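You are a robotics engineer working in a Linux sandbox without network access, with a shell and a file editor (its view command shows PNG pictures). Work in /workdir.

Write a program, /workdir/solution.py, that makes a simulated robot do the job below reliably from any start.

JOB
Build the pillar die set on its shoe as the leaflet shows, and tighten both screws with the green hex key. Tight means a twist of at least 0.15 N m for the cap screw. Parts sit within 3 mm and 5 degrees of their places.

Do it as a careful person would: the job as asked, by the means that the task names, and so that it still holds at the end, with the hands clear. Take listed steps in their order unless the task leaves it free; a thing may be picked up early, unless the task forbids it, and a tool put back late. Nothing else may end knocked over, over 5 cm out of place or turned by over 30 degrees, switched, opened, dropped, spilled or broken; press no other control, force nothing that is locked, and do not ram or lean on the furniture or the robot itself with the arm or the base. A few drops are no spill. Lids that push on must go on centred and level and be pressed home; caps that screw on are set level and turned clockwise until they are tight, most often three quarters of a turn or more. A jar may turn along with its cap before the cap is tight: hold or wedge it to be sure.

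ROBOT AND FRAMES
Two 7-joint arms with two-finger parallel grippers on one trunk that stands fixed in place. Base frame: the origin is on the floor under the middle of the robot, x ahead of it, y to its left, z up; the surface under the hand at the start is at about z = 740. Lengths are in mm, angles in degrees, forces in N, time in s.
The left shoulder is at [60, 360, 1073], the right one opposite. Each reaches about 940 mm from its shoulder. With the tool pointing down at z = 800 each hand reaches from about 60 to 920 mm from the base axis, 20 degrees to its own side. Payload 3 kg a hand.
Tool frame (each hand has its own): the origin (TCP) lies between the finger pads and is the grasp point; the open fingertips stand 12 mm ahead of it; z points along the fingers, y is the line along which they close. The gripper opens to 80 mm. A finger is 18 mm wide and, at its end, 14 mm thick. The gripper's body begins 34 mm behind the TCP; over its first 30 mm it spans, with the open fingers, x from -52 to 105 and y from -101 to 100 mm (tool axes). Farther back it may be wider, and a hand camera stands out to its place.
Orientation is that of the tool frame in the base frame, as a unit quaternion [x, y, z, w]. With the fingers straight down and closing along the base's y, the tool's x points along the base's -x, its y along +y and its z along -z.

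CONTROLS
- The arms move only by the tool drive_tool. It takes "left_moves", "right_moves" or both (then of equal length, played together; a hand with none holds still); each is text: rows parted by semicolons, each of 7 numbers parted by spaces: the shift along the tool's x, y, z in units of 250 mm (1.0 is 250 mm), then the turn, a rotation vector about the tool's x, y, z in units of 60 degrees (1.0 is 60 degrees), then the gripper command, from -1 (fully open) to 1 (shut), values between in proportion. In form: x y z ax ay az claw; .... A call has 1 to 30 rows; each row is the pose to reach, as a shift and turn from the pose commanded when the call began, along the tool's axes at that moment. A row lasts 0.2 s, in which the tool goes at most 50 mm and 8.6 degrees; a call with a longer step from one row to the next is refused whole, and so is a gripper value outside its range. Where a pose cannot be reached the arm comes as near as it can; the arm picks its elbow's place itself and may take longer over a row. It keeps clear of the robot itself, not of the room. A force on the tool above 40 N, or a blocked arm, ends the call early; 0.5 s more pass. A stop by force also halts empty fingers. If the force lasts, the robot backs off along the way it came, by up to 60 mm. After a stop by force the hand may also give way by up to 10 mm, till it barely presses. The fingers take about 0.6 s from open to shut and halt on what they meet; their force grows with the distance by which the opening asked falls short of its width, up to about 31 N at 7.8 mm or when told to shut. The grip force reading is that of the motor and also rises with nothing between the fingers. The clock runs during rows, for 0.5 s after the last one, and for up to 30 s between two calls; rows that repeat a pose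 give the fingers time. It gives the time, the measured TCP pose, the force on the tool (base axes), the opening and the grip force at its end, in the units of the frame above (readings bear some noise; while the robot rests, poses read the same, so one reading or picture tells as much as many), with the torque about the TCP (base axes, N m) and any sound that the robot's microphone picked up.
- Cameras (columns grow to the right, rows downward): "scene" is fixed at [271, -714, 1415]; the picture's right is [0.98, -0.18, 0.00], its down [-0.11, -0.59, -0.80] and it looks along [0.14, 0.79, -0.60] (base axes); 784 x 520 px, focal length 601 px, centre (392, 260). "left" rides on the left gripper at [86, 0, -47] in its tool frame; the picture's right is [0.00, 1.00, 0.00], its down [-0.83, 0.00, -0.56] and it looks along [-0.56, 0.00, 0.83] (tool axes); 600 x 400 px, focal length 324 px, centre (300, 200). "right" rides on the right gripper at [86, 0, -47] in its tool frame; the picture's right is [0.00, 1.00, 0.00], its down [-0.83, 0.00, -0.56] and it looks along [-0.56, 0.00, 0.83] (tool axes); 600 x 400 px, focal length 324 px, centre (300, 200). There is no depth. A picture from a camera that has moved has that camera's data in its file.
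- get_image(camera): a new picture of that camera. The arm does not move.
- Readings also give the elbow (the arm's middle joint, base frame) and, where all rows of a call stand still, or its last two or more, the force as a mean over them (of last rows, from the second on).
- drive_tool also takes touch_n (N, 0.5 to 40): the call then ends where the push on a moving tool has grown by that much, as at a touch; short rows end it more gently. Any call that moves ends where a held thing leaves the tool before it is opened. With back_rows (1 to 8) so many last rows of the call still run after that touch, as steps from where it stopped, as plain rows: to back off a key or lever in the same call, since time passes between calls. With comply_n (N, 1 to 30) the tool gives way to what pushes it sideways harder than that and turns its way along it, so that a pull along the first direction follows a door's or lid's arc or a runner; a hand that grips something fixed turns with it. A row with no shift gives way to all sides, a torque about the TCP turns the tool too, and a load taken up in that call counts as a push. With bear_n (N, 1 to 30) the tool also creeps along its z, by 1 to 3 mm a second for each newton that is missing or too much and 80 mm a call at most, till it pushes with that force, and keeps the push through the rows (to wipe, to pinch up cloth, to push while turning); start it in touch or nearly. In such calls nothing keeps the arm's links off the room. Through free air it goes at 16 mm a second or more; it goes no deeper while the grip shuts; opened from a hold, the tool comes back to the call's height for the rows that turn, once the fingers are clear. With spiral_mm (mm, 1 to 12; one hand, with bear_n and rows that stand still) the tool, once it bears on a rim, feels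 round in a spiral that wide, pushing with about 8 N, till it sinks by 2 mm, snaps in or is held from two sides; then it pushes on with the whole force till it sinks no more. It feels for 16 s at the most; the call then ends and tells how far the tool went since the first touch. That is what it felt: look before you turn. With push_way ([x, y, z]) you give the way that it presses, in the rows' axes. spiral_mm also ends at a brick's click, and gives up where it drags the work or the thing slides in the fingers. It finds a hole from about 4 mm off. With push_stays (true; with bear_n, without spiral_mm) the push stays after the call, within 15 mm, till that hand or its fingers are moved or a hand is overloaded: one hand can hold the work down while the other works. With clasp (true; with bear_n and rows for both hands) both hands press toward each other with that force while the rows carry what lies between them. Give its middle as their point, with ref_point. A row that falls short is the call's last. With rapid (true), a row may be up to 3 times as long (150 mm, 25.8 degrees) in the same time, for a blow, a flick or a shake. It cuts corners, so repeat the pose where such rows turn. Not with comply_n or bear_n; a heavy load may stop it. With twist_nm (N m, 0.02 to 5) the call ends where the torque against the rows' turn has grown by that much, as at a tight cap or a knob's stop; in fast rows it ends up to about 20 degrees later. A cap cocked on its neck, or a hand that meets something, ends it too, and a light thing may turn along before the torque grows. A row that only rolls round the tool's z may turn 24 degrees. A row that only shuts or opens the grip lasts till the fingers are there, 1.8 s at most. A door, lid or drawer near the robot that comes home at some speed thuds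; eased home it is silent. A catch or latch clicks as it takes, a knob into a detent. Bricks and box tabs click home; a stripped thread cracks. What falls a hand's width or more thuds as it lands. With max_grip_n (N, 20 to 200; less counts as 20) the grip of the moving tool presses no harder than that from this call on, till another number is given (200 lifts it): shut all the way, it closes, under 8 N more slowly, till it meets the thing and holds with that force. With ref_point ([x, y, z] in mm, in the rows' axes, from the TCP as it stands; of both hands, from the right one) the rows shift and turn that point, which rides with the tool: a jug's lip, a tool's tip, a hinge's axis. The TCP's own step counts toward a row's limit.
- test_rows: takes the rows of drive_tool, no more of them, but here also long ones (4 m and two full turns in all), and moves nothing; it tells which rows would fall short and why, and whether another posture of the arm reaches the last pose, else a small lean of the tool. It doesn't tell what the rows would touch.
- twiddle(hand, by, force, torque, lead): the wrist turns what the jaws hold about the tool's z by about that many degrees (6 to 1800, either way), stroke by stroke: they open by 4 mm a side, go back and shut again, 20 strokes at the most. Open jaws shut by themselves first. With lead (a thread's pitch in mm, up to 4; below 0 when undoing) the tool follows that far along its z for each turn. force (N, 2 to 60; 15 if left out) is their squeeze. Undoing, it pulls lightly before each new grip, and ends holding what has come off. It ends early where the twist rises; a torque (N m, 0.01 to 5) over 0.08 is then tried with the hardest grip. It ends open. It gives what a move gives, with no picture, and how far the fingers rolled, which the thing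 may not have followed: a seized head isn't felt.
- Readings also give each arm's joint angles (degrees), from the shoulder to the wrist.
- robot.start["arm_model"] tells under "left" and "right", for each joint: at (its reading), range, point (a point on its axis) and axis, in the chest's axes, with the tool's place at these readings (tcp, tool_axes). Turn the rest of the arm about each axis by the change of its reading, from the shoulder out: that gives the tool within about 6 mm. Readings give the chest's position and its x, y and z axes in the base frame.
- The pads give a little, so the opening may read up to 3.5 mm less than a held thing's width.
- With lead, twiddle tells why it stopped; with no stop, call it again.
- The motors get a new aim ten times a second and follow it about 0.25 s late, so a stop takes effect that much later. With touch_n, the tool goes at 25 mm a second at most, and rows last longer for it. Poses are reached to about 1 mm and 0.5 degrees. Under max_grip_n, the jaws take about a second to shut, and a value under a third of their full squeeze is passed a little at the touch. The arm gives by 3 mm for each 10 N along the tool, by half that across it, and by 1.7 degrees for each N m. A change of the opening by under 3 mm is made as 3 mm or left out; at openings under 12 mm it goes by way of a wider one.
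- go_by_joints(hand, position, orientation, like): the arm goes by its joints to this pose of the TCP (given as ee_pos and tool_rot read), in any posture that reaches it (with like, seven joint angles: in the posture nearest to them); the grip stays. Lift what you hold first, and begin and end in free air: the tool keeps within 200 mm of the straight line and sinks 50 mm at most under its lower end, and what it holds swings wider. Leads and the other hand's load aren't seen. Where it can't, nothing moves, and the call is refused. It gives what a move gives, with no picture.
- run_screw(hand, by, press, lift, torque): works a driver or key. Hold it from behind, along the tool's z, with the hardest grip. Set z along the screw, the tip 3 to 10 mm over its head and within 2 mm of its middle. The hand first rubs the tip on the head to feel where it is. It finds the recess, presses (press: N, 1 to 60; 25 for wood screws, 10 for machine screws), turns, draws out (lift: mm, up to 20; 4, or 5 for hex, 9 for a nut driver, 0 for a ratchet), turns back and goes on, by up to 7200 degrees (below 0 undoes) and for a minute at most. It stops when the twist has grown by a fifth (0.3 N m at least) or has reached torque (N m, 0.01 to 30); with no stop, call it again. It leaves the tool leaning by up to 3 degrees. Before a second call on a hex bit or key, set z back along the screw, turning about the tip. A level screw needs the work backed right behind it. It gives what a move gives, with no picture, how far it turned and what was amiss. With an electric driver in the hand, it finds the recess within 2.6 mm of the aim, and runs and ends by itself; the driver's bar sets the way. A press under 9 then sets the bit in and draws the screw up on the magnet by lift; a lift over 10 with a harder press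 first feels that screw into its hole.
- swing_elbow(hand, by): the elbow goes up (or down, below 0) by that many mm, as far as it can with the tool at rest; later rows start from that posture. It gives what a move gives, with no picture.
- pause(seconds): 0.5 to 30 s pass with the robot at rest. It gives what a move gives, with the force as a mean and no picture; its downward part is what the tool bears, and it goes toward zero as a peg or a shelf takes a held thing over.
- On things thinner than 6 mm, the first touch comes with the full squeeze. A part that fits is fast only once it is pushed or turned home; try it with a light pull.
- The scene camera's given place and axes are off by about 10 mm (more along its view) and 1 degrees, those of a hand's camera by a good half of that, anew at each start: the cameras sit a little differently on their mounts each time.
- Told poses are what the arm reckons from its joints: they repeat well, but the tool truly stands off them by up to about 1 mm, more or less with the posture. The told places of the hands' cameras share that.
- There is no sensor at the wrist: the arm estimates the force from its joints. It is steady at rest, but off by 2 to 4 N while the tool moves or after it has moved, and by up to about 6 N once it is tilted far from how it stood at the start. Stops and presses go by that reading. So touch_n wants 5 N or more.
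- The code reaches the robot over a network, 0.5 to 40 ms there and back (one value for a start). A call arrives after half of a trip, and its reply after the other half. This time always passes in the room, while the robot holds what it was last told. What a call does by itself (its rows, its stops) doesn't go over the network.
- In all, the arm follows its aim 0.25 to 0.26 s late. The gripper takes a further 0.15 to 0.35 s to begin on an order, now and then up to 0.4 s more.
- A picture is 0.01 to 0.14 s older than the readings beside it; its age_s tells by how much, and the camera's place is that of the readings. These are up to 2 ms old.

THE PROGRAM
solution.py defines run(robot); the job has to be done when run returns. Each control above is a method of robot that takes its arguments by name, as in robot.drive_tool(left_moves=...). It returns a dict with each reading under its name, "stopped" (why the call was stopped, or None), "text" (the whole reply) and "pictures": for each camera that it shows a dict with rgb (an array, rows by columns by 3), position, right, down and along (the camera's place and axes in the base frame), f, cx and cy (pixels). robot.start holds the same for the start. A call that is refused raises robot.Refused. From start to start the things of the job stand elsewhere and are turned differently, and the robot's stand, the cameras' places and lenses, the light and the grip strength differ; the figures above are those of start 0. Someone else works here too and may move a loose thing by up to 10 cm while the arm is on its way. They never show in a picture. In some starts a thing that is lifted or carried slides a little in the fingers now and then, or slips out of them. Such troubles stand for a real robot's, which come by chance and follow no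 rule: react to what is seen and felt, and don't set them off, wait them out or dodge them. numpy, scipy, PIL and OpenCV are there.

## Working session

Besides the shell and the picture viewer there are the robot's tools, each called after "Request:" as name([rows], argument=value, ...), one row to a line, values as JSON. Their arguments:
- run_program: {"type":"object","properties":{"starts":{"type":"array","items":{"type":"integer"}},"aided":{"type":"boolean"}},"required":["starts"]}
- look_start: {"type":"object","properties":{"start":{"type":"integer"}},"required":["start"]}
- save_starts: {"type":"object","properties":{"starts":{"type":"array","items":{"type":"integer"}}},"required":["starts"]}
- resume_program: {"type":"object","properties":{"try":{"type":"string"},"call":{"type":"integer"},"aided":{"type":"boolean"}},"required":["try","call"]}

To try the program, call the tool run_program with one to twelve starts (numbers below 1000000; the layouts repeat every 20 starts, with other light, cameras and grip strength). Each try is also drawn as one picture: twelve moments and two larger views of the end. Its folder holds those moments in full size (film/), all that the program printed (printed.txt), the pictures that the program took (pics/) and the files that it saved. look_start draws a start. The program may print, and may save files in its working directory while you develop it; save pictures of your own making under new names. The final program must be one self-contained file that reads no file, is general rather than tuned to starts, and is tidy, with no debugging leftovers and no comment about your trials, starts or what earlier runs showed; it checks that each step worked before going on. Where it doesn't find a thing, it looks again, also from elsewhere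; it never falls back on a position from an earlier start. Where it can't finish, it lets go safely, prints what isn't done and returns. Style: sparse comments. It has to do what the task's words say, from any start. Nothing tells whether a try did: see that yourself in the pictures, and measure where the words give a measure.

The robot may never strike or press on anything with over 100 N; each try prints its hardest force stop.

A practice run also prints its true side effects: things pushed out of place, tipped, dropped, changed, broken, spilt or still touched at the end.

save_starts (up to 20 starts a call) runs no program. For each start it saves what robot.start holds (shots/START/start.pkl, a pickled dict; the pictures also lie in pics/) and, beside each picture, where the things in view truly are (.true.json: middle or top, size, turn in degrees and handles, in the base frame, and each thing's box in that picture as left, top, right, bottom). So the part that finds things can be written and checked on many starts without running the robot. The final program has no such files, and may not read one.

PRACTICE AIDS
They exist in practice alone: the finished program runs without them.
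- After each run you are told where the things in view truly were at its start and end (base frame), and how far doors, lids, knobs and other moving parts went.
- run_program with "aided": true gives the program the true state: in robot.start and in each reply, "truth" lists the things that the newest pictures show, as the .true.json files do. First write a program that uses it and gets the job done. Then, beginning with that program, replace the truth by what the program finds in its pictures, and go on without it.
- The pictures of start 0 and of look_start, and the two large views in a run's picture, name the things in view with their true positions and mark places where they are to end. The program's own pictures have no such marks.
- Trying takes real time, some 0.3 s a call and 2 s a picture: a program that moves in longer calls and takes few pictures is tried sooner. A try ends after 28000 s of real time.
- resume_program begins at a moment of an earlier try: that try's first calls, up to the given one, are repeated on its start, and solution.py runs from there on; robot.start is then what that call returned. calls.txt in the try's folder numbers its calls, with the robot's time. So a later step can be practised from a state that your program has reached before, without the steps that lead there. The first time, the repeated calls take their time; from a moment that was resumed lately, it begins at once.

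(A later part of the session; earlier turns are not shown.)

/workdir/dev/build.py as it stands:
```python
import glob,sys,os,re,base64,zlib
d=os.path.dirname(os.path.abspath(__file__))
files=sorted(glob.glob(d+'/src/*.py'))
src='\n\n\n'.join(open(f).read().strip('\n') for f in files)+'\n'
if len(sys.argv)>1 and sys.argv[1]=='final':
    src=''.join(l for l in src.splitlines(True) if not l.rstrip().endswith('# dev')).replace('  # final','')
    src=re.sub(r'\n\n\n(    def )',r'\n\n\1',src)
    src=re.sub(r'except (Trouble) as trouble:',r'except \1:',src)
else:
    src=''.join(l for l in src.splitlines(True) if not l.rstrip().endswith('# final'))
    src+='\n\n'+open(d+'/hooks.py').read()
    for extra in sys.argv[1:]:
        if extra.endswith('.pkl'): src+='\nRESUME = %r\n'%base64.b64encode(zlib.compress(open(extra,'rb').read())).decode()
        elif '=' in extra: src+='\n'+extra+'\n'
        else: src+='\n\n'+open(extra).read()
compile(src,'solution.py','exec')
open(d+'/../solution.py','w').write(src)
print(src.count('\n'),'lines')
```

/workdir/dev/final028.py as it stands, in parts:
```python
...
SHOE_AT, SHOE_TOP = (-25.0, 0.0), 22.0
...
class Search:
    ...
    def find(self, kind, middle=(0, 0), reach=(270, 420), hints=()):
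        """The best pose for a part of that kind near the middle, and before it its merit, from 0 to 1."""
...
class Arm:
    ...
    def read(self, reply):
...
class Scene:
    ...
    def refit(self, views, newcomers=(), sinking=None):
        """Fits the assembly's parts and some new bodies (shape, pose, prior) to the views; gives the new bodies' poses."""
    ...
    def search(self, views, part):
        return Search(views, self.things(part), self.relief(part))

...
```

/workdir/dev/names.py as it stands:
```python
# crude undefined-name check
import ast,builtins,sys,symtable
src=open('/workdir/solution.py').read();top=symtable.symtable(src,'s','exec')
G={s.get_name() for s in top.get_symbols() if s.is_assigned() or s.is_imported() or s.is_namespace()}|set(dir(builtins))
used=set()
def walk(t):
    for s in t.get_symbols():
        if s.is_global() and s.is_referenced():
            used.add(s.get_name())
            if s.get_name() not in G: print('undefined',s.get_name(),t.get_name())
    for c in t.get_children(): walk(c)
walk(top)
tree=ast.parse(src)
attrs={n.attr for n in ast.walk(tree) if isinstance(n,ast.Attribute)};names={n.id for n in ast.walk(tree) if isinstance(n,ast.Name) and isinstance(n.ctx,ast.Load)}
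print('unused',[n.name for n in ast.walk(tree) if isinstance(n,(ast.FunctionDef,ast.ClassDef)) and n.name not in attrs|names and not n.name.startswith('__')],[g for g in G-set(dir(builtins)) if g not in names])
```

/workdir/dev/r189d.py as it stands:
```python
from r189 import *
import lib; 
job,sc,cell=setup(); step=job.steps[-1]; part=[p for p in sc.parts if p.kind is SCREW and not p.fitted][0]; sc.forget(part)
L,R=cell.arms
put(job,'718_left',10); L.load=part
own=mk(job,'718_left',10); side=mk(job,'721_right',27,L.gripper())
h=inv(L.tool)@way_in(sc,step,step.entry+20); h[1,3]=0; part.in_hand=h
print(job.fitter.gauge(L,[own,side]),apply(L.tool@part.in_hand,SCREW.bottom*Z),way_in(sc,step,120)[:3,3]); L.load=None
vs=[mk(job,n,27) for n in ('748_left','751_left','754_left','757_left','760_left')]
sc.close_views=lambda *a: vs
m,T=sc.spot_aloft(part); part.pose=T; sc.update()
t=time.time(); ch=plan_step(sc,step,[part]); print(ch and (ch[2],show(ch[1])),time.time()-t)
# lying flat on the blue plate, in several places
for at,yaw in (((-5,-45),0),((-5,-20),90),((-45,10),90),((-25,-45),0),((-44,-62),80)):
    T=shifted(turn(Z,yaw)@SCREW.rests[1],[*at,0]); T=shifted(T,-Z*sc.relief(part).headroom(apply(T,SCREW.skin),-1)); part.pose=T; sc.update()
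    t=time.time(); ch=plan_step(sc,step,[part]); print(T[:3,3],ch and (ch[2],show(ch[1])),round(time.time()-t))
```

```bash
cd /workdir/dev; export OMP_NUM_THREADS=1; python3 - <<'E'
import glob
p=glob.glob('src/44_scene*')[0]
s=open(p).read()
a="""        found = self.search(views, part, grounds).find(part.kind, SHOE_AT, (54, 96)) if views else (0, None)
"""
b="""        if not views:
            return 0, None
        self.refit(views)
        found = self.search(views, part, grounds).find(part.kind, SHOE_AT, (54, 96))
"""
assert a in s
open(p,'w').write(s.replace(a,b))
E
time python3 r189d.py 2>&1 | tail -20; python3 names.py; python3 build.py final; grep -nE 'note\(|# dev|RESUME|checkpoint|sketch|pickle|open\(' ../solution.py; wc ../solution.py; diff ../solution.py final028.py | head -120
```

```text
(2.242730706104837, 3.6619506866725056) [-25.97 -27.68 127.47] [-25.28 -27.42 120.  ]
(True, ' 4.2 l g2.8 w13 pick 3.0  -5/ -56 o27 place 1.2  30/ -90 [-25 -28 105] t0') 0.9658739566802979
[ -5.   -45.    97.86] (True, ' 5.7 l g2.1 w13 pick 4.5 -52/ 180 o27 place 1.2  30/ -75 [-25 -28 105] t0') 1
[ -5.   -20.   105.78] (False, '14.9 l g5.6 w29 pick 5.8   0/   0 o43 place 9.0   0/-150 [ -53 -166    5] t82') 3
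[-45.    10.    97.88] (False, '14.1 l g5.6 w29 pick 5.8   0/   0 o43 place 8.3   0/ -30 [-73 162   5] t82') 3
[-25.   -45.    97.88] (False, '14.3 l g5.2 w29 pick 5.4   0/ -90 o43 place 8.9   0/-150 [ -63 -165    5] t82') 3
[-44.   -62.    97.82] (False, '14.4 l g5.2 w30 pick 5.5   0/  10 o44 place 8.9   0/-160 [ -79 -162    5] t82') 3
unused ['run'] ['UPTO', 'run']
2278 lines
  2278  14540 115726 ../solution.py
717,720c717,721
< def open_pixels(view, things, grounds):
<     """1 where the view isn't taken up by the fingers or the given things, save those that serve as grounds."""
<     mask = np.ones(view.rgb.shape[:2], np.uint8)
<     for shape, T in sorted(things, key=lambda thing: apply(thing[1], thing[0].corners)[:, 2].max()) + view.screens:
---
> def open_pixels(view, things):
>     """1 where the view isn't taken up by the fingers or the given things."""
>     mask = np.zeros(view.rgb.shape[:2], np.uint8)
>     mask[2:-2, 2:-2] = 1
>     for shape, T in view.screens + things:
728,729c729,730
<                 cv2.fillConvexPoly(mask, cv2.convexHull(uv.round().astype(np.int32)), int(shape in grounds))
<     return cv2.erode(np.pad(mask[2:-2, 2:-2], 2), disc(1.5))
---
>                 cv2.fillConvexPoly(mask, cv2.convexHull(uv.round().astype(np.int32)), 0)
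>     return cv2.erode(mask, disc(1.5))
735,737c736,738
<     def __init__(self, views, things, relief, grounds=()):
<         self.views, self.things, self.relief, self.grounds = views, things, relief, grounds
<         self.open = {view: open_pixels(view, things, grounds) for view in views}
---
>     def __init__(self, views, things, relief):
>         self.views, self.things, self.relief = views, things, relief
>         self.open = {view: open_pixels(view, things) for view in views}
784,785c785
<         ways = ring[::3] if self.grounds else [downhill] if np.linalg.norm(downhill) > 8 else []
<         leans = [np.eye(4)] + [turn(np.cross(Z, way), a) for way in ways for a in (14, 28, 42)]
---
>         leans = [np.eye(4)] + [turn(np.cross(Z, downhill), a) for a in (14, 28, 42) if np.linalg.norm(downhill) > 8]
1256d1255
< HUES = dict(steel='grey', black='grey', red='warm', bronze='warm', gold='warm', yellow='warm', blue='blue', green='green')
1327,1328c1326,1327
<     def search(self, views, part, grounds=()):
<         return Search(views, self.things(part), self.relief(part), grounds)
---
>     def search(self, views, part):
>         return Search(views, self.things(part), self.relief(part))
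1379,1390d1377
<     def spot_aloft(self, part):
<         """Looks for a part that has fallen on the die set, where that is of another hue."""
<         hues = {p.kind.shape: HUES[p.kind.colour] for p in self.parts if p.fitted} | {SHOE: HUES['steel'], NEST: HUES['steel']}
<         grounds = [shape for shape, hue in hues.items() if hue != HUES[part.kind.colour]]
<         middle = np.r_[SHOE_AT, self.cell.relief.at(self.shoe[:3, 3])]
<         views = self.close_views(middle, 220, 5)
<         if not views:
<             return 0, None
<         self.refit(views)
<         found = self.search(views, part, grounds).find(part.kind, SHOE_AT, (54, 96))
<         return found
< 
1414,1415d1400
<         if best[0] <= CLEAR and not part.missed and (aloft := self.spot_aloft(part))[0] > CLEAR:
<             best = aloft
1842,1845c1827,1829
<         """A view of the points from the other hand, from the side; from further off where there is no room near by."""
<         look = functools.partial(self.cell.look, self.cell.other(arm), points, earlier=earlier, partner=arm,
<                                  things=self.scene.assembly() + arm.gripper(), pitches=(-36, -24, -12, 0))
<         return look((205, 250, 310)) or look((370, 420))
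---
>         """A view of the points from the other hand, from the side."""
>         return self.cell.look(self.cell.other(arm), points, (205, 250, 310), earlier, self.scene.assembly() + arm.gripper(),
>                               (-36, -24, -12, 0), partner=arm)
1856c1840
<             return np.mean([support(shape, T, [view], around) for view in views]), T
---
>             return support(shape, T, views, around), T
real	0m20.916s
user	0m20.363s
sys	0m0.565s
```

```bash
cd /workdir; grep -n "open_pixels\|Search(" solution.py; python3 -c "import ast;ast.parse(open('solution.py').read());import solution"; python3 -m pyflakes solution.py 2>&1 | head; cp solution.py dev/final030.py; cp -r dev/src dev/src_bak030
```

```text
717:def open_pixels(view, things, grounds):
737:        self.open = {view: open_pixels(view, things, grounds) for view in views}
1328:        return Search(views, self.things(part), self.relief(part), grounds)
1353:        self.leaflet = leaflet_in(Search(views + [overview], self.things(), None))
1423:                and Search(views, self.things(p), None).absent(p.kind, p.pose)]
python3.13: No module named pyflakes
```

Request:
run_program(starts=[201,202,204,206,209,210,211,214,216,217])

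```text
start 201: the program ran to its end; ended at 1405 s after 966 calls; force stops 0; side effects: none; picture: runs/030_start201/film.png
truly, at the start (base frame, mm): guide pillar middle [657.0, 322.0, 809.0], turned -90.0 degrees; dowel middle [657.0, 237.0, 775.0], turned -90.0 degrees; urethane spring middle [484.0, 219.0, 777.0], turned 143.0 degrees; guide bush middle [390.0, 165.0, 754.0], turned 79.0 degrees; guide pillar middle [657.0, 277.0, 809.0], turned -90.0 degrees; dowel middle [657.0, 203.0, 775.0], turned -90.0 degrees; urethane spring middle [538.0, 206.0, 777.0], turned -70.0 degrees; guide bush middle [384.0, 340.0, 754.0], turned -88.0 degrees; die plate middle [509.0, 355.0, 757.0], turned 34.0 degrees; die button middle [428.0, 16.0, 762.0], turned -90.0 degrees; stripper bridge middle [491.0, -198.0, 761.0], turned -96.0 degrees; blue top plate middle [632.0, 73.0, 759.0], turned 89.0 degrees; headed punch middle [600.0, -119.0, 774.0], turned -134.0 degrees; shank plate middle [491.0, -119.0, 771.0], turned 10.0 degrees; cap screw middle [694.0, -149.0, 751.0], turned -23.0 degrees; cap screw middle [535.0, -241.0, 745.0], turned -72.0 degrees
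truly, at the end (base frame, mm): guide pillar middle [530.0, -4.0, 811.0], turned -60.0 degrees; urethane spring middle [531.0, 124.0, 799.0], turned -139.0 degrees; guide bush middle [530.0, 124.0, 839.0], turned -161.0 degrees; guide pillar middle [530.0, 124.0, 811.0], turned -167.0 degrees; urethane spring middle [530.0, -4.0, 799.0], turned -80.0 degrees; guide bush middle [530.0, -4.0, 839.0], turned -99.0 degrees; die plate middle [530.0, 60.0, 780.0], turned -89.0 degrees; die button middle [530.0, 59.0, 784.0], turned -12.0 degrees; stripper bridge middle [530.0, 59.0, 795.0], turned -89.0 degrees; blue top plate middle [530.0, 59.0, 837.0], turned 90.0 degrees; shank plate middle [530.0, 60.0, 863.0], turned 90.0 degrees; cap screw middle [530.0, 32.0, 852.0], turned -79.0 degrees; cap screw middle [530.0, 86.0, 852.0], turned -83.0 degrees; green hex key middle [656.0, -206.0, 818.0], turned 1.0 degrees; die shoe middle [530.0, 60.0, 763.0], turned -90.0 degrees; pillar set board middle [555.0, 60.0, 763.0], turned -90.0 degrees
The die set is built and both screws are tight.

start 202: the program ran to its end; ended at 1378 s after 931 calls; force stops 0; side effects: none; picture: runs/030_start202/film.png
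truly, at the start (base frame, mm): guide pillar middle [607.0, 122.0, 809.0], turned -90.0 degrees; dowel middle [607.0, 37.0, 775.0], turned -90.0 degrees; urethane spring middle [498.0, 143.0, 777.0], turned -109.0 degrees; guide bush middle [392.0, -19.0, 767.0], turned 77.0 degrees; guide pillar middle [607.0, 77.0, 809.0], turned -90.0 degrees; dowel middle [607.0, 3.0, 775.0], turned -90.0 degrees; urethane spring middle [535.0, 56.0, 777.0], turned -90.0 degrees; guide bush middle [481.0, 79.0, 767.0], turned 39.0 degrees; die plate middle [371.0, 99.0, 757.0], turned 50.0 degrees; die button middle [549.0, 133.0, 762.0], turned -47.0 degrees; stripper bridge middle [497.0, -429.0, 761.0], turned 171.0 degrees; blue top plate middle [597.0, -140.0, 759.0], turned -90.0 degrees; headed punch middle [491.0, -353.0, 774.0], turned -14.0 degrees; shank plate middle [360.0, -215.0, 768.0], turned 9.0 degrees; cap screw middle [504.0, -259.0, 757.0], turned -50.0 degrees; cap screw middle [444.0, -280.0, 757.0], turned 157.0 degrees
truly, at the end (base frame, mm): guide pillar middle [480.0, -204.0, 811.0], turned -138.0 degrees; urethane spring middle [481.0, -76.0, 799.0], turned -140.0 degrees; guide bush middle [480.0, -204.0, 839.0], turned 82.0 degrees; guide pillar middle [481.0, -76.0, 811.0], turned 124.0 degrees; urethane spring middle [480.0, -204.0, 799.0], turned -131.0 degrees; guide bush middle [481.0, -76.0, 839.0], turned 41.0 degrees; die plate middle [481.0, -139.0, 780.0], turned 91.0 degrees; stripper bridge middle [480.0, -139.0, 795.0], turned 91.0 degrees; blue top plate middle [481.0, -140.0, 837.0], turned -90.0 degrees; shank plate middle [480.0, -140.0, 863.0], turned 90.0 degrees; cap screw middle [480.0, -167.0, 852.0], turned -71.0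 degrees; cap screw middle [481.0, -113.0, 852.0], turned 4.0 degrees; green hex key middle [606.0, -403.0, 818.0], turned 0.0 degrees; die shoe middle [480.0, -140.0, 763.0], turned -90.0 degrees; pillar set board middle [505.0, -140.0, 763.0], turned -90.0 degrees; pillar die set leaflet middle [775.0, -118.0, 873.0], turned -96.0 degrees
The die set is built and both screws are tight.

start 204: the program ran to its end; ended at 1576 s after 1019 calls; force stops 0; side effects: none; picture: runs/030_start204/film.png
truly, at the start (base frame, mm): guide pillar middle [557.0, 172.0, 809.0], turned -90.0 degrees; dowel middle [557.0, 87.0, 775.0], turned -90.0 degrees; urethane spring middle [454.0, 160.0, 777.0], turned -170.0 degrees; guide bush middle [497.0, 49.0, 767.0], turned -35.0 degrees; guide pillar middle [557.0, 127.0, 809.0], turned -90.0 degrees; dowel middle [557.0, 53.0, 775.0], turned -90.0 degrees; urethane spring middle [418.0, 52.0, 777.0], turned 107.0 degrees; guide bush middle [325.0, 216.0, 760.0], turned -63.0 degrees; die plate middle [358.0, 134.0, 758.0], turned 26.0 degrees; die button middle [341.0, 26.0, 762.0], turned -16.0 degrees; stripper bridge middle [316.0, -195.0, 757.0], turned 116.0 degrees; blue top plate middle [547.0, -90.0, 759.0], turned -90.0 degrees; headed punch middle [529.0, -316.0, 774.0], turned 90.0 degrees; shank plate middle [414.0, -339.0, 771.0], turned 6.0 degrees; cap screw middle [484.0, -361.0, 757.0], turned -134.0 degrees; cap screw middle [386.0, -231.0, 757.0], turned -145.0 degrees
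truly, at the end (base frame, mm): guide pillar middle [429.0, -154.0, 811.0], turned -75.0 degrees; guide bush middle [430.0, -26.0, 839.0], turned -85.0 degrees; guide pillar middle [430.0, -26.0, 811.0], turned -170.0 degrees; urethane spring middle [429.0, -154.0, 799.0], turned 120.0 degrees; guide bush middle [428.0, -154.0, 839.0], turned -158.0 degrees; die plate middle [430.0, -89.0, 780.0], turned -90.0 degrees; blue top plate middle [429.0, -90.0, 837.0], turned -91.0 degrees; shank plate middle [429.0, -89.0, 863.0], turned 89.0 degrees; cap screw middle [429.0, -63.0, 852.0], turned 22.0 degrees; cap screw middle [428.0, -117.0, 852.0], turned -80.0 degrees; green hex key middle [555.0, -355.0, 818.0], turned 0.0 degrees; pillar die set leaflet middle [766.0, -120.0, 873.0], turned -107.0 degrees; die shoe middle [430.0, -90.0, 763.0], turned -90.0 degrees; pillar set board middle [455.0, -90.0, 763.0], turned -90.0 degrees
The die set is built and both screws are tight.

start 206: the program ran to its end; ended at 1265 s after 849 calls; force stops 0; side effects: none; picture: runs/030_start206/film.png
truly, at the start (base frame, mm): guide pillar middle [557.0, 222.0, 809.0], turned -90.0 degrees; dowel middle [557.0, 137.0, 775.0], turned -90.0 degrees; urethane spring middle [504.0, 286.0, 755.0], turned 179.0 degrees; guide bush middle [423.0, 218.0, 767.0], turned -90.0 degrees; guide pillar middle [557.0, 177.0, 809.0], turned -90.0 degrees; dowel middle [557.0, 103.0, 775.0], turned -90.0 degrees; urethane spring middle [475.0, 171.0, 777.0], turned 86.0 degrees; guide bush middle [335.0, 94.0, 767.0], turned 154.0 degrees; die plate middle [322.0, 168.0, 758.0], turned 28.0 degrees; die button middle [485.0, 82.0, 762.0], turned 25.0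 degrees; stripper bridge middle [384.0, -356.0, 752.0], turned -12.0 degrees; blue top plate middle [547.0, -40.0, 759.0], turned -90.0 degrees; headed punch middle [597.0, -256.0, 762.0], turned -70.0 degrees; shank plate middle [331.0, -41.0, 771.0], turned 79.0 degrees; cap screw middle [440.0, -200.0, 757.0], turned -149.0 degrees; cap screw middle [592.0, -213.0, 751.0], turned 55.0 degrees
truly, at the end (base frame, mm): guide pillar middle [430.0, -104.0, 811.0], turned 147.0 degrees; guide bush middle [431.0, 25.0, 839.0], turned 108.0 degrees; guide pillar middle [431.0, 25.0, 811.0], turned -167.0 degrees; urethane spring middle [431.0, 25.0, 799.0], turned 94.0 degrees; guide bush middle [429.0, -103.0, 839.0], turned 76.0 degrees; die plate middle [431.0, -40.0, 780.0], turned -90.0 degrees; blue top plate middle [430.0, -40.0, 837.0], turned -90.0 degrees; shank plate middle [430.0, -39.0, 863.0], turned -90.0 degrees; cap screw middle [430.0, -13.0, 852.0], turned 28.0 degrees; green hex key middle [557.0, -301.0, 818.0], turned 0.0 degrees; pillar die set leaflet middle [749.0, 38.0, 873.0], turned -93.0 degrees; pillar set board middle [455.0, -40.0, 763.0], turned -90.0 degrees; die shoe middle [430.0, -40.0, 763.0], turned -90.0 degrees
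The die set is built and both screws are tight.

start 209: the program ran to its end; ended at 1492 s after 1008 calls; force stops 1, the hardest at 40 N; side effects: none; picture: runs/030_start209/film.png
truly, at the start (base frame, mm): guide pillar middle [607.0, 322.0, 809.0], turned -90.0 degrees; dowel middle [607.0, 237.0, 775.0], turned -90.0 degrees; urethane spring middle [551.0, 257.0, 777.0], turned 80.0 degrees; guide bush middle [404.0, 389.0, 754.0], turned 1.0 degrees; guide pillar middle [607.0, 277.0, 809.0], turned -90.0 degrees; dowel middle [607.0, 203.0, 775.0], turned -90.0 degrees; urethane spring middle [498.0, 251.0, 777.0], turned 123.0 degrees; guide bush middle [376.0, 61.0, 767.0], turned -89.0 degrees; die plate middle [407.0, 265.0, 758.0], turned -90.0 degrees; die button middle [462.0, 184.0, 762.0], turned 162.0 degrees; stripper bridge middle [334.0, -110.0, 749.0], turned -92.0 degrees; blue top plate middle [597.0, 60.0, 759.0], turned -90.0 degrees; headed punch middle [641.0, 249.0, 762.0], turned -33.0 degrees; shank plate middle [387.0, 130.0, 771.0], turned 112.0 degrees; cap screw middle [448.0, -219.0, 757.0], turned 107.0 degrees; cap screw middle [489.0, -139.0, 757.0], turned -145.0 degrees
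truly, at the end (base frame, mm): guide pillar middle [480.0, -4.0, 811.0], turned 104.0 degrees; urethane spring middle [480.0, -4.0, 799.0], turned 102.0 degrees; guide bush middle [479.0, 124.0, 839.0], turned 129.0 degrees; guide pillar middle [479.0, 124.0, 811.0], turned 46.0 degrees; urethane spring middle [480.0, 124.0, 799.0], turned 106.0 degrees; guide bush middle [480.0, -3.0, 839.0], turned -30.0 degrees; die plate middle [480.0, 60.0, 780.0], turned -90.0 degrees; die button middle [480.0, 60.0, 784.0], turned -165.0 degrees; stripper bridge middle [480.0, 60.0, 795.0], turned 89.0 degrees; blue top plate middle [479.0, 60.0, 837.0], turned -89.0 degrees; shank plate middle [480.0, 60.0, 863.0], turned 90.0 degrees; cap screw middle [479.0, 87.0, 852.0], turned 54.0 degrees; cap screw middle [480.0, 33.0, 852.0], turned 93.0 degrees; die shoe middle [480.0, 60.0, 763.0], turned -90.0 degrees; green hex key middle [608.0, -205.0, 818.0], turned 0.0 degrees; pillar set board middle [505.0, 60.0, 763.0], turned -90.0 degrees
The die set is built and both screws are tight.

start 210: the program ran to its end; ended at 1332 s after 933 calls; force stops 0; side effects: none; picture: runs/030_start210/film.png
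truly, at the start (base frame, mm): guide pillar middle [657.0, 272.0, 809.0], turned -90.0 degrees; dowel middle [657.0, 187.0, 775.0], turned -90.0 degrees; urethane spring middle [394.0, 101.0, 755.0], turned -89.0 degrees; guide bush middle [503.0, 213.0, 767.0], turned -112.0 degrees; guide pillar middle [657.0, 227.0, 809.0], turned -90.0 degrees; dowel middle [657.0, 153.0, 775.0], turned -90.0 degrees; urethane spring middle [391.0, 210.0, 755.0], turned -89.0 degrees; guide bush middle [614.0, 130.0, 767.0], turned 95.0 degrees; die plate middle [424.0, 299.0, 756.0], turned -41.0 degrees; die button middle [618.0, -113.0, 762.0], turned -8.0 degrees; stripper bridge middle [415.0, -122.0, 757.0], turned -33.0 degrees; blue top plate middle [647.0, 10.0, 759.0], turned -90.0 degrees; headed punch middle [402.0, -252.0, 748.0], turned -65.0 degrees; shank plate middle [494.0, -240.0, 771.0], turned -109.0 degrees; cap screw middle [401.0, -217.0, 745.0], turned 32.0 degrees; cap screw middle [495.0, -135.0, 757.0], turned -153.0 degrees
truly, at the end (base frame, mm): guide pillar middle [530.0, -54.0, 811.0], turned -118.0 degrees; urethane spring middle [530.0, -54.0, 799.0], turned -113.0 degrees; guide bush middle [531.0, 74.0, 839.0], turned -164.0 degrees; guide pillar middle [530.0, 74.0, 811.0], turned -140.0 degrees; urethane spring middle [530.0, 74.0, 799.0], turned -127.0 degrees; guide bush middle [530.0, -54.0, 839.0], turned 62.0 degrees; die plate middle [530.0, 10.0, 780.0], turned -90.0 degrees; stripper bridge middle [530.0, 11.0, 795.0], turned -90.0 degrees; blue top plate middle [530.0, 9.0, 837.0], turned -90.0 degrees; shank plate middle [530.0, 10.0, 863.0], turned -90.0 degrees; cap screw middle [530.0, 36.0, 852.0], turned 166.0 degrees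; cap screw middle [530.0, -18.0, 852.0], turned -91.0 degrees; green hex key middle [656.0, -249.0, 818.0], turned 0.0 degrees; die shoe middle [530.0, 10.0, 763.0], turned -90.0 degrees; pillar set board middle [555.0, 10.0, 763.0], turned -90.0 degrees
The die set is built and both screws are tight.

start 211: the program ran to its end; ended at 623 s after 389 calls; force stops 0; side effects: none; picture: runs/030_start211/film.png
truly, at the start (base frame, mm): guide pillar middle [657.0, 172.0, 809.0], turned -90.0 degrees; dowel middle [657.0, 87.0, 775.0], turned -90.0 degrees; urethane spring middle [595.0, 198.0, 777.0], turned -150.0 degrees; guide bush middle [579.0, 42.0, 767.0], turned 51.0 degrees; guide pillar middle [657.0, 127.0, 809.0], turned -90.0 degrees; dowel middle [657.0, 53.0, 775.0], turned -90.0 degrees; urethane spring middle [585.0, 106.0, 777.0], turned -90.0 degrees; guide bush middle [537.0, 160.0, 767.0], turned 85.0 degrees; die plate middle [417.0, 88.0, 756.0], turned -65.0 degrees; die button middle [496.0, 37.0, 762.0], turned -76.0 degrees; stripper bridge middle [529.0, -391.0, 757.0], turned 102.0 degrees; blue top plate middle [647.0, -90.0, 759.0], turned -90.0 degrees; headed punch middle [576.0, -387.0, 762.0], turned 65.0 degrees; shank plate middle [427.0, -190.0, 771.0], turned -103.0 degrees; cap screw middle [537.0, -227.0, 757.0], turned -165.0 degrees; cap screw middle [593.0, -412.0, 745.0], turned -177.0 degrees
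truly, at the end (base frame, mm): guide pillar middle [657.0, 172.0, 809.0], turned -90.0 degrees; dowel middle [657.0, 87.0, 775.0], turned -90.0 degrees; urethane spring middle [595.0, 198.0, 777.0], turned -150.0 degrees; guide bush middle [579.0, 42.0, 767.0], turned 51.0 degrees; guide pillar middle [657.0, 127.0, 809.0], turned -90.0 degrees; dowel middle [530.0, -63.0, 782.0], turned -90.0 degrees; urethane spring middle [585.0, 106.0, 777.0], turned -90.0 degrees; guide bush middle [537.0, 160.0, 767.0], turned 85.0 degrees; die plate middle [417.0, 88.0, 756.0], turned -65.0 degrees; die button middle [496.0, 37.0, 762.0], turned -76.0 degrees; stripper bridge middle [529.0, -391.0, 757.0], turned 102.0 degrees; blue top plate middle [647.0, -90.0, 759.0], turned -90.0 degrees; headed punch middle [576.0, -387.0, 762.0], turned 65.0 degrees; shank plate middle [427.0, -190.0, 771.0], turned -103.0 degrees; cap screw middle [537.0, -227.0, 757.0], turned -165.0 degrees; cap screw middle [593.0, -412.0, 745.0], turned -177.0 degrees
Stopped: there is no room to take the dowel.
Not done: fitting the dowel on the right, fitting the die plate, fitting the die button, fitting the stripper bridge, fitting the guide pillar on the left, fitting the guide pillar on the right, fitting the spring on the left, fitting the spring on the right, fitting the guide bush on the left, fitting the guide bush on the right, fitting the blue top plate, fitting the punch, fitting the shank plate, fitting the cap screw on the left, fitting the cap screw on the right, tightening the cap screw on the left, tightening the cap screw on the right.

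start 214: the program ran to its end; ended at 1451 s after 940 calls; force stops 0; side effects: none; picture: runs/030_start214/film.png
truly, at the start (base frame, mm): guide pillar middle [557.0, 322.0, 809.0], turned -90.0 degrees; dowel middle [557.0, 237.0, 775.0], turned -90.0 degrees; urethane spring middle [515.0, 262.0, 777.0], turned -95.0 degrees; guide bush middle [308.0, 382.0, 754.0], turned 21.0 degrees; guide pillar middle [557.0, 277.0, 809.0], turned -90.0 degrees; dowel middle [557.0, 203.0, 775.0], turned -90.0 degrees; urethane spring middle [453.0, 188.0, 777.0], turned 114.0 degrees; guide bush middle [472.0, 311.0, 767.0], turned -101.0 degrees; die plate middle [323.0, 267.0, 758.0], turned -56.0 degrees; die button middle [338.0, 143.0, 762.0], turned 50.0 degrees; stripper bridge middle [330.0, -21.0, 761.0], turned -108.0 degrees; blue top plate middle [547.0, 60.0, 759.0], turned -90.0 degrees; headed punch middle [499.0, 214.0, 774.0], turned -72.0 degrees; shank plate middle [493.0, -124.0, 771.0], turned 9.0 degrees; cap screw middle [352.0, -171.0, 757.0], turned 125.0 degrees; cap screw middle [493.0, -71.0, 757.0], turned 64.0 degrees
truly, at the end (base frame, mm): guide pillar middle [430.0, -6.0, 828.0], turned 96.0 degrees; urethane spring middle [430.0, 124.0, 799.0], turned -110.0 degrees; guide bush middle [430.0, -6.0, 839.0], turned 157.0 degrees; guide pillar middle [430.0, 123.0, 811.0], turned 165.0 degrees; urethane spring middle [429.0, -6.0, 799.0], turned 39.0 degrees; guide bush middle [430.0, 122.0, 839.0], turned 173.0 degrees; die plate middle [430.0, 60.0, 780.0], turned -90.0 degrees; stripper bridge middle [430.0, 60.0, 795.0], turned 90.0 degrees; blue top plate middle [430.0, 58.0, 837.0], turned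 -90.0 degrees; shank plate middle [430.0, 59.0, 863.0], turned -91.0 degrees; cap screw middle [430.0, 85.0, 857.0], turned 62.0 degrees; cap screw middle [430.0, 32.0, 857.0], turned -20.0 degrees; pillar die set leaflet middle [761.0, -7.0, 873.0], turned -86.0 degrees; pillar set board middle [455.0, 60.0, 763.0], turned -90.0 degrees; die shoe middle [430.0, 60.0, 763.0], turned -90.0 degrees
Stopped: the cap screw was not found.
Not done: fitting the cap screw on the right, tightening the cap screw on the left, tightening the cap screw on the right.

start 216: the program ran to its end; ended at 1226 s after 839 calls; force stops 0; side effects: none; picture: runs/030_start216/film.png
truly, at the start (base frame, mm): guide pillar middle [607.0, 322.0, 809.0], turned -90.0 degrees; dowel middle [607.0, 237.0, 775.0], turned -90.0 degrees; urethane spring middle [332.0, 245.0, 755.0], turned -90.0 degrees; guide bush middle [490.0, 205.0, 767.0], turned -178.0 degrees; guide pillar middle [607.0, 277.0, 809.0], turned -90.0 degrees; dowel middle [607.0, 203.0, 775.0], turned -90.0 degrees; urethane spring middle [380.0, 331.0, 777.0], turned -159.0 degrees; guide bush middle [529.0, 329.0, 767.0], turned -22.0 degrees; die plate middle [365.0, 47.0, 756.0], turned 30.0 degrees; die button middle [423.0, 268.0, 762.0], turned 102.0 degrees; stripper bridge middle [409.0, -258.0, 754.0], turned -4.0 degrees; blue top plate middle [610.0, 71.0, 759.0], turned -73.0 degrees; headed punch middle [382.0, -29.0, 774.0], turned 71.0 degrees; shank plate middle [487.0, -86.0, 771.0], turned 141.0 degrees; cap screw middle [388.0, -103.0, 757.0], turned 150.0 degrees; cap screw middle [661.0, -153.0, 745.0], turned -151.0 degrees
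truly, at the end (base frame, mm): guide pillar middle [480.0, -4.0, 811.0], turned -105.0 degrees; urethane spring middle [479.0, -4.0, 799.0], turned -23.0 degrees; guide bush middle [480.0, 124.0, 839.0], turned 121.0 degrees; guide pillar middle [480.0, 124.0, 811.0], turned -165.0 degrees; urethane spring middle [481.0, 125.0, 799.0], turned -165.0 degrees; guide bush middle [480.0, -4.0, 839.0], turned -160.0 degrees; die plate middle [480.0, 60.0, 780.0], turned 90.0 degrees; die button middle [480.0, 60.0, 784.0], turned -99.0 degrees; stripper bridge middle [480.0, 60.0, 795.0], turned -90.0 degrees; blue top plate middle [480.0, 60.0, 837.0], turned -90.0 degrees; shank plate middle [480.0, 60.0, 863.0], turned 90.0 degrees; cap screw middle [480.0, 87.0, 852.0], turned 55.0 degrees; cap screw middle [480.0, 33.0, 852.0], turned 164.0 degrees; green hex key middle [607.0, -201.0, 818.0], turned 0.0 degrees; die shoe middle [480.0, 60.0, 763.0], turned -90.0 degrees; pillar set board middle [505.0, 60.0, 763.0], turned -90.0 degrees
The die set is built and both screws are tight.

start 217: the program ran to its end; ended at 1323 s after 917 calls; force stops 0; side effects: none; picture: runs/030_start217/film.png
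truly, at the start (base frame, mm): guide pillar middle [557.0, 122.0, 809.0], turned -90.0 degrees; dowel middle [557.0, 37.0, 775.0], turned -90.0 degrees; urethane spring middle [399.0, 189.0, 755.0], turned 180.0 degrees; guide bush middle [428.0, 3.0, 767.0], turned -120.0 degrees; guide pillar middle [557.0, 77.0, 809.0], turned -90.0 degrees; dowel middle [557.0, 3.0, 775.0], turned -90.0 degrees; urethane spring middle [496.0, 141.0, 777.0], turned 146.0 degrees; guide bush middle [339.0, -168.0, 767.0], turned -65.0 degrees; die plate middle [329.0, 83.0, 758.0], turned 102.0 degrees; die button middle [349.0, -34.0, 762.0], turned 77.0 degrees; stripper bridge middle [332.0, -336.0, 757.0], turned -171.0 degrees; blue top plate middle [547.0, -140.0, 759.0], turned -90.0 degrees; headed punch middle [342.0, -251.0, 774.0], turned 21.0 degrees; shank plate middle [372.0, -412.0, 771.0], turned -132.0 degrees; cap screw middle [499.0, -322.0, 757.0], turned -150.0 degrees; cap screw middle [457.0, -411.0, 757.0], turned -69.0 degrees
truly, at the end (base frame, mm): guide pillar middle [430.0, -204.0, 811.0], turned -61.0 degrees; urethane spring middle [429.0, -204.0, 799.0], turned -151.0 degrees; guide bush middle [429.0, -203.0, 839.0], turned -54.0 degrees; guide pillar middle [430.0, -76.0, 811.0], turned -166.0 degrees; guide bush middle [430.0, -75.0, 839.0], turned 174.0 degrees; die plate middle [431.0, -140.0, 780.0], turned 89.0 degrees; blue top plate middle [430.0, -139.0, 837.0], turned -90.0 degrees; shank plate middle [430.0, -140.0, 863.0], turned -90.0 degrees; cap screw middle [430.0, -112.0, 852.0], turned 14.0 degrees; cap screw middle [430.0, -166.0, 852.0], turned -99.0 degrees; green hex key middle [557.0, -401.0, 818.0], turned -1.0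 degrees; die shoe middle [430.0, -140.0, 763.0], turned -90.0 degrees; pillar set board middle [455.0, -140.0, 763.0], turned -90.0 degrees; pillar die set leaflet middle [735.0, -110.0, 873.0], turned -99.0 degrees
The die set is built and both screws are tight.
```

```bash
cd /workdir/runs; cat 030_start211/printed.txt; cut -c1-200 030_start211/calls.txt | tail -150 | awk 'NR%3==0' | head -60; ls 030_start211/pics | wc -l; ls 030_start211/pics | tr '\n' ' '
```

```text
Stopped: there is no room to take the dowel.
Not done: fitting the dowel on the right, fitting the die plate, fitting the die button, fitting the stripper bridge, fitting the guide pillar on the left, fitting the guide pillar on the right, fitting the spring on the left, fitting the spring on the right, fitting the guide bush on the left, fitting the guide bush on the right, fitting the blue top plate, fitting the punch, fitting the shank plate, fitting the cap screw on the left, fitting the cap screw on the right, tightening the cap screw on the left, tightening the cap screw on the right.
242 401.0 s get_image
245 405.8 s get_image
248 410.0 s get_image
251 415.5 s get_image
254 424.4 s get_image
257 429.9 s get_image
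260 437.0 s get_image
263 441.7 s pause
266 444.3 s pause
269 449.4 s pause
272 453.7 s pause
275 458.5 s pause
278 467.3 s pause
281 471.9 s pause
284 479.0 s pause
287 482.7 s pause
290 487.3 s pause
293 492.7 s pause
296 497.1 s pause
299 500.4 s pause
302 507.6 s go_by_joints
305 509.9 s drive_tool
308 514.0 s pause
311 516.6 s pause
314 520.7 s pause
317 525.1 s pause
320 529.8 s pause
323 532.7 s pause
326 537.5 s pause
329 540.5 s pause
332 544.0 s pause
335 548.0 s pause
338 552.7 s pause
341 559.9 s pause
344 563.7 s go_by_joints
347 565.6 s get_image
350 570.1 s drive_tool
353 573.6 s drive_tool
356 576.9 s pause
359 581.5 s pause
362 583.9 s drive_tool
365 587.5 s pause
368 588.6 s get_image
371 594.9 s drive_tool
374 598.3 s drive_tool
377 600.5 s get_image
380 602.8 s drive_tool
383 608.7 s pause
386 613.5 s pause
389 622.8 s go_by_joints
242
000_left.json 000_left.png 000_right.json 000_right.png 000_scene.json 000_scene.png 005_left.json 005_left.png 008_left.json 008_left.png 012_left.json 012_left.png 016_left.json 016_left.png 019_left.json 019_left.png 023_left.json 023_left.png 026_left.json 026_left.png 030_left.json 030_left.png 034_left.json 034_left.png 038_left.json 038_left.png 043_right.json 043_right.png 047_right.json 047_right.png 050_right.json 050_right.png 054_right.json 054_right.png 057_right.json 057_right.png 061_right.json 061_right.png 065_right.json 065_right.png 069_right.json 069_right.png 072_right.json 072_right.png 077_left.json 077_left.png 081_left.json 081_left.png 084_left.json 084_left.png 088_left.json 088_left.png 091_left.json 091_left.png 095_left.json 095_left.png 098_left.json 098_left.png 102_left.json 102_left.png 107_right.json 107_right.png 110_right.json 110_right.png 114_right.json 114_right.png 117_right.json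 117_right.png 120_right.json 120_right.png 124_left.json 124_left.png 127_left.json 127_left.png 131_left.json 131_left.png 135_left.json 135_left.png 139_left.json 139_left.png 142_left.json 142_left.png 146_left.json 146_left.png 149_left.json 149_left.png 152_left.json 152_left.png 156_left.json 156_left.png 159_left.json 159_left.png 164_right.json 164_right.png 167_right.json 167_right.png 170_right.json 170_right.png 174_right.json 174_right.png 177_right.json 177_right.png 180_left.json 180_left.png 183_left.json 183_left.png 187_left.json 187_left.png 190_right.json 190_right.png 194_right.json 194_right.png 199_left.json 199_left.png 202_left.json 202_left.png 205_left.json 205_left.png 208_left.json 208_left.png 212_left.json 212_left.png 215_left.json 215_left.png 218_left.json 218_left.png 221_left.json 221_left.png 227_right.json 227_right.png 230_right.json 230_right.png 233_right.json 233_right.png 236_right.json 236_right.png 240_right.json 240_right.png 243_left.json 243_left.png 246_left.json 246_left.png 250_left.json 250_left.png 253_left.json 253_left.png 256_left.json 256_left.png 259_left.json 259_left.png 263_left.json 263_left.png 266_left.json 266_left.png 269_left.json 269_left.png 273_left.json 273_left.png 276_left.json 276_left.png 280_left.json 280_left.png 283_left.json 283_left.png 286_left.json 286_left.png 289_right.json 289_right.png 293_right.json 293_right.png 296_right.json 296_right.png 300_right.json 300_right.png 303_right.json 303_right.png 306_right.json 306_right.png 310_right.json 310_right.png 313_right.json 313_right.png 316_right.json 316_right.png 319_right.json 319_right.png 323_right.json 323_right.png 326_right.json 326_right.png 329_right.json 329_right.png 332_right.json 332_right.png 335_right.json 335_right.png 338_left.json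 338_left.png 343_left.json 343_left.png 348_left.json 348_left.png 351_left.json 351_left.png 354_left.json 354_left.png 357_left.json 357_left.png 360_left.json 360_left.png 364_left.json 364_left.png 367_left.json 367_left.png 370_left.json 370_left.png 373_left.json 373_left.png 376_left.json 376_left.png 379_left.json 379_left.png 383_left.json 383_left.png 388_left.json 388_left.png 398_left.json 398_left.png 401_right.json 401_right.png 407_left.json 407_left.png 409_right.json 409_right.png 419_left.json 419_left.png 421_right.json 421_right.png 426_right.json 426_right.png 429_right.json 429_right.png 
```

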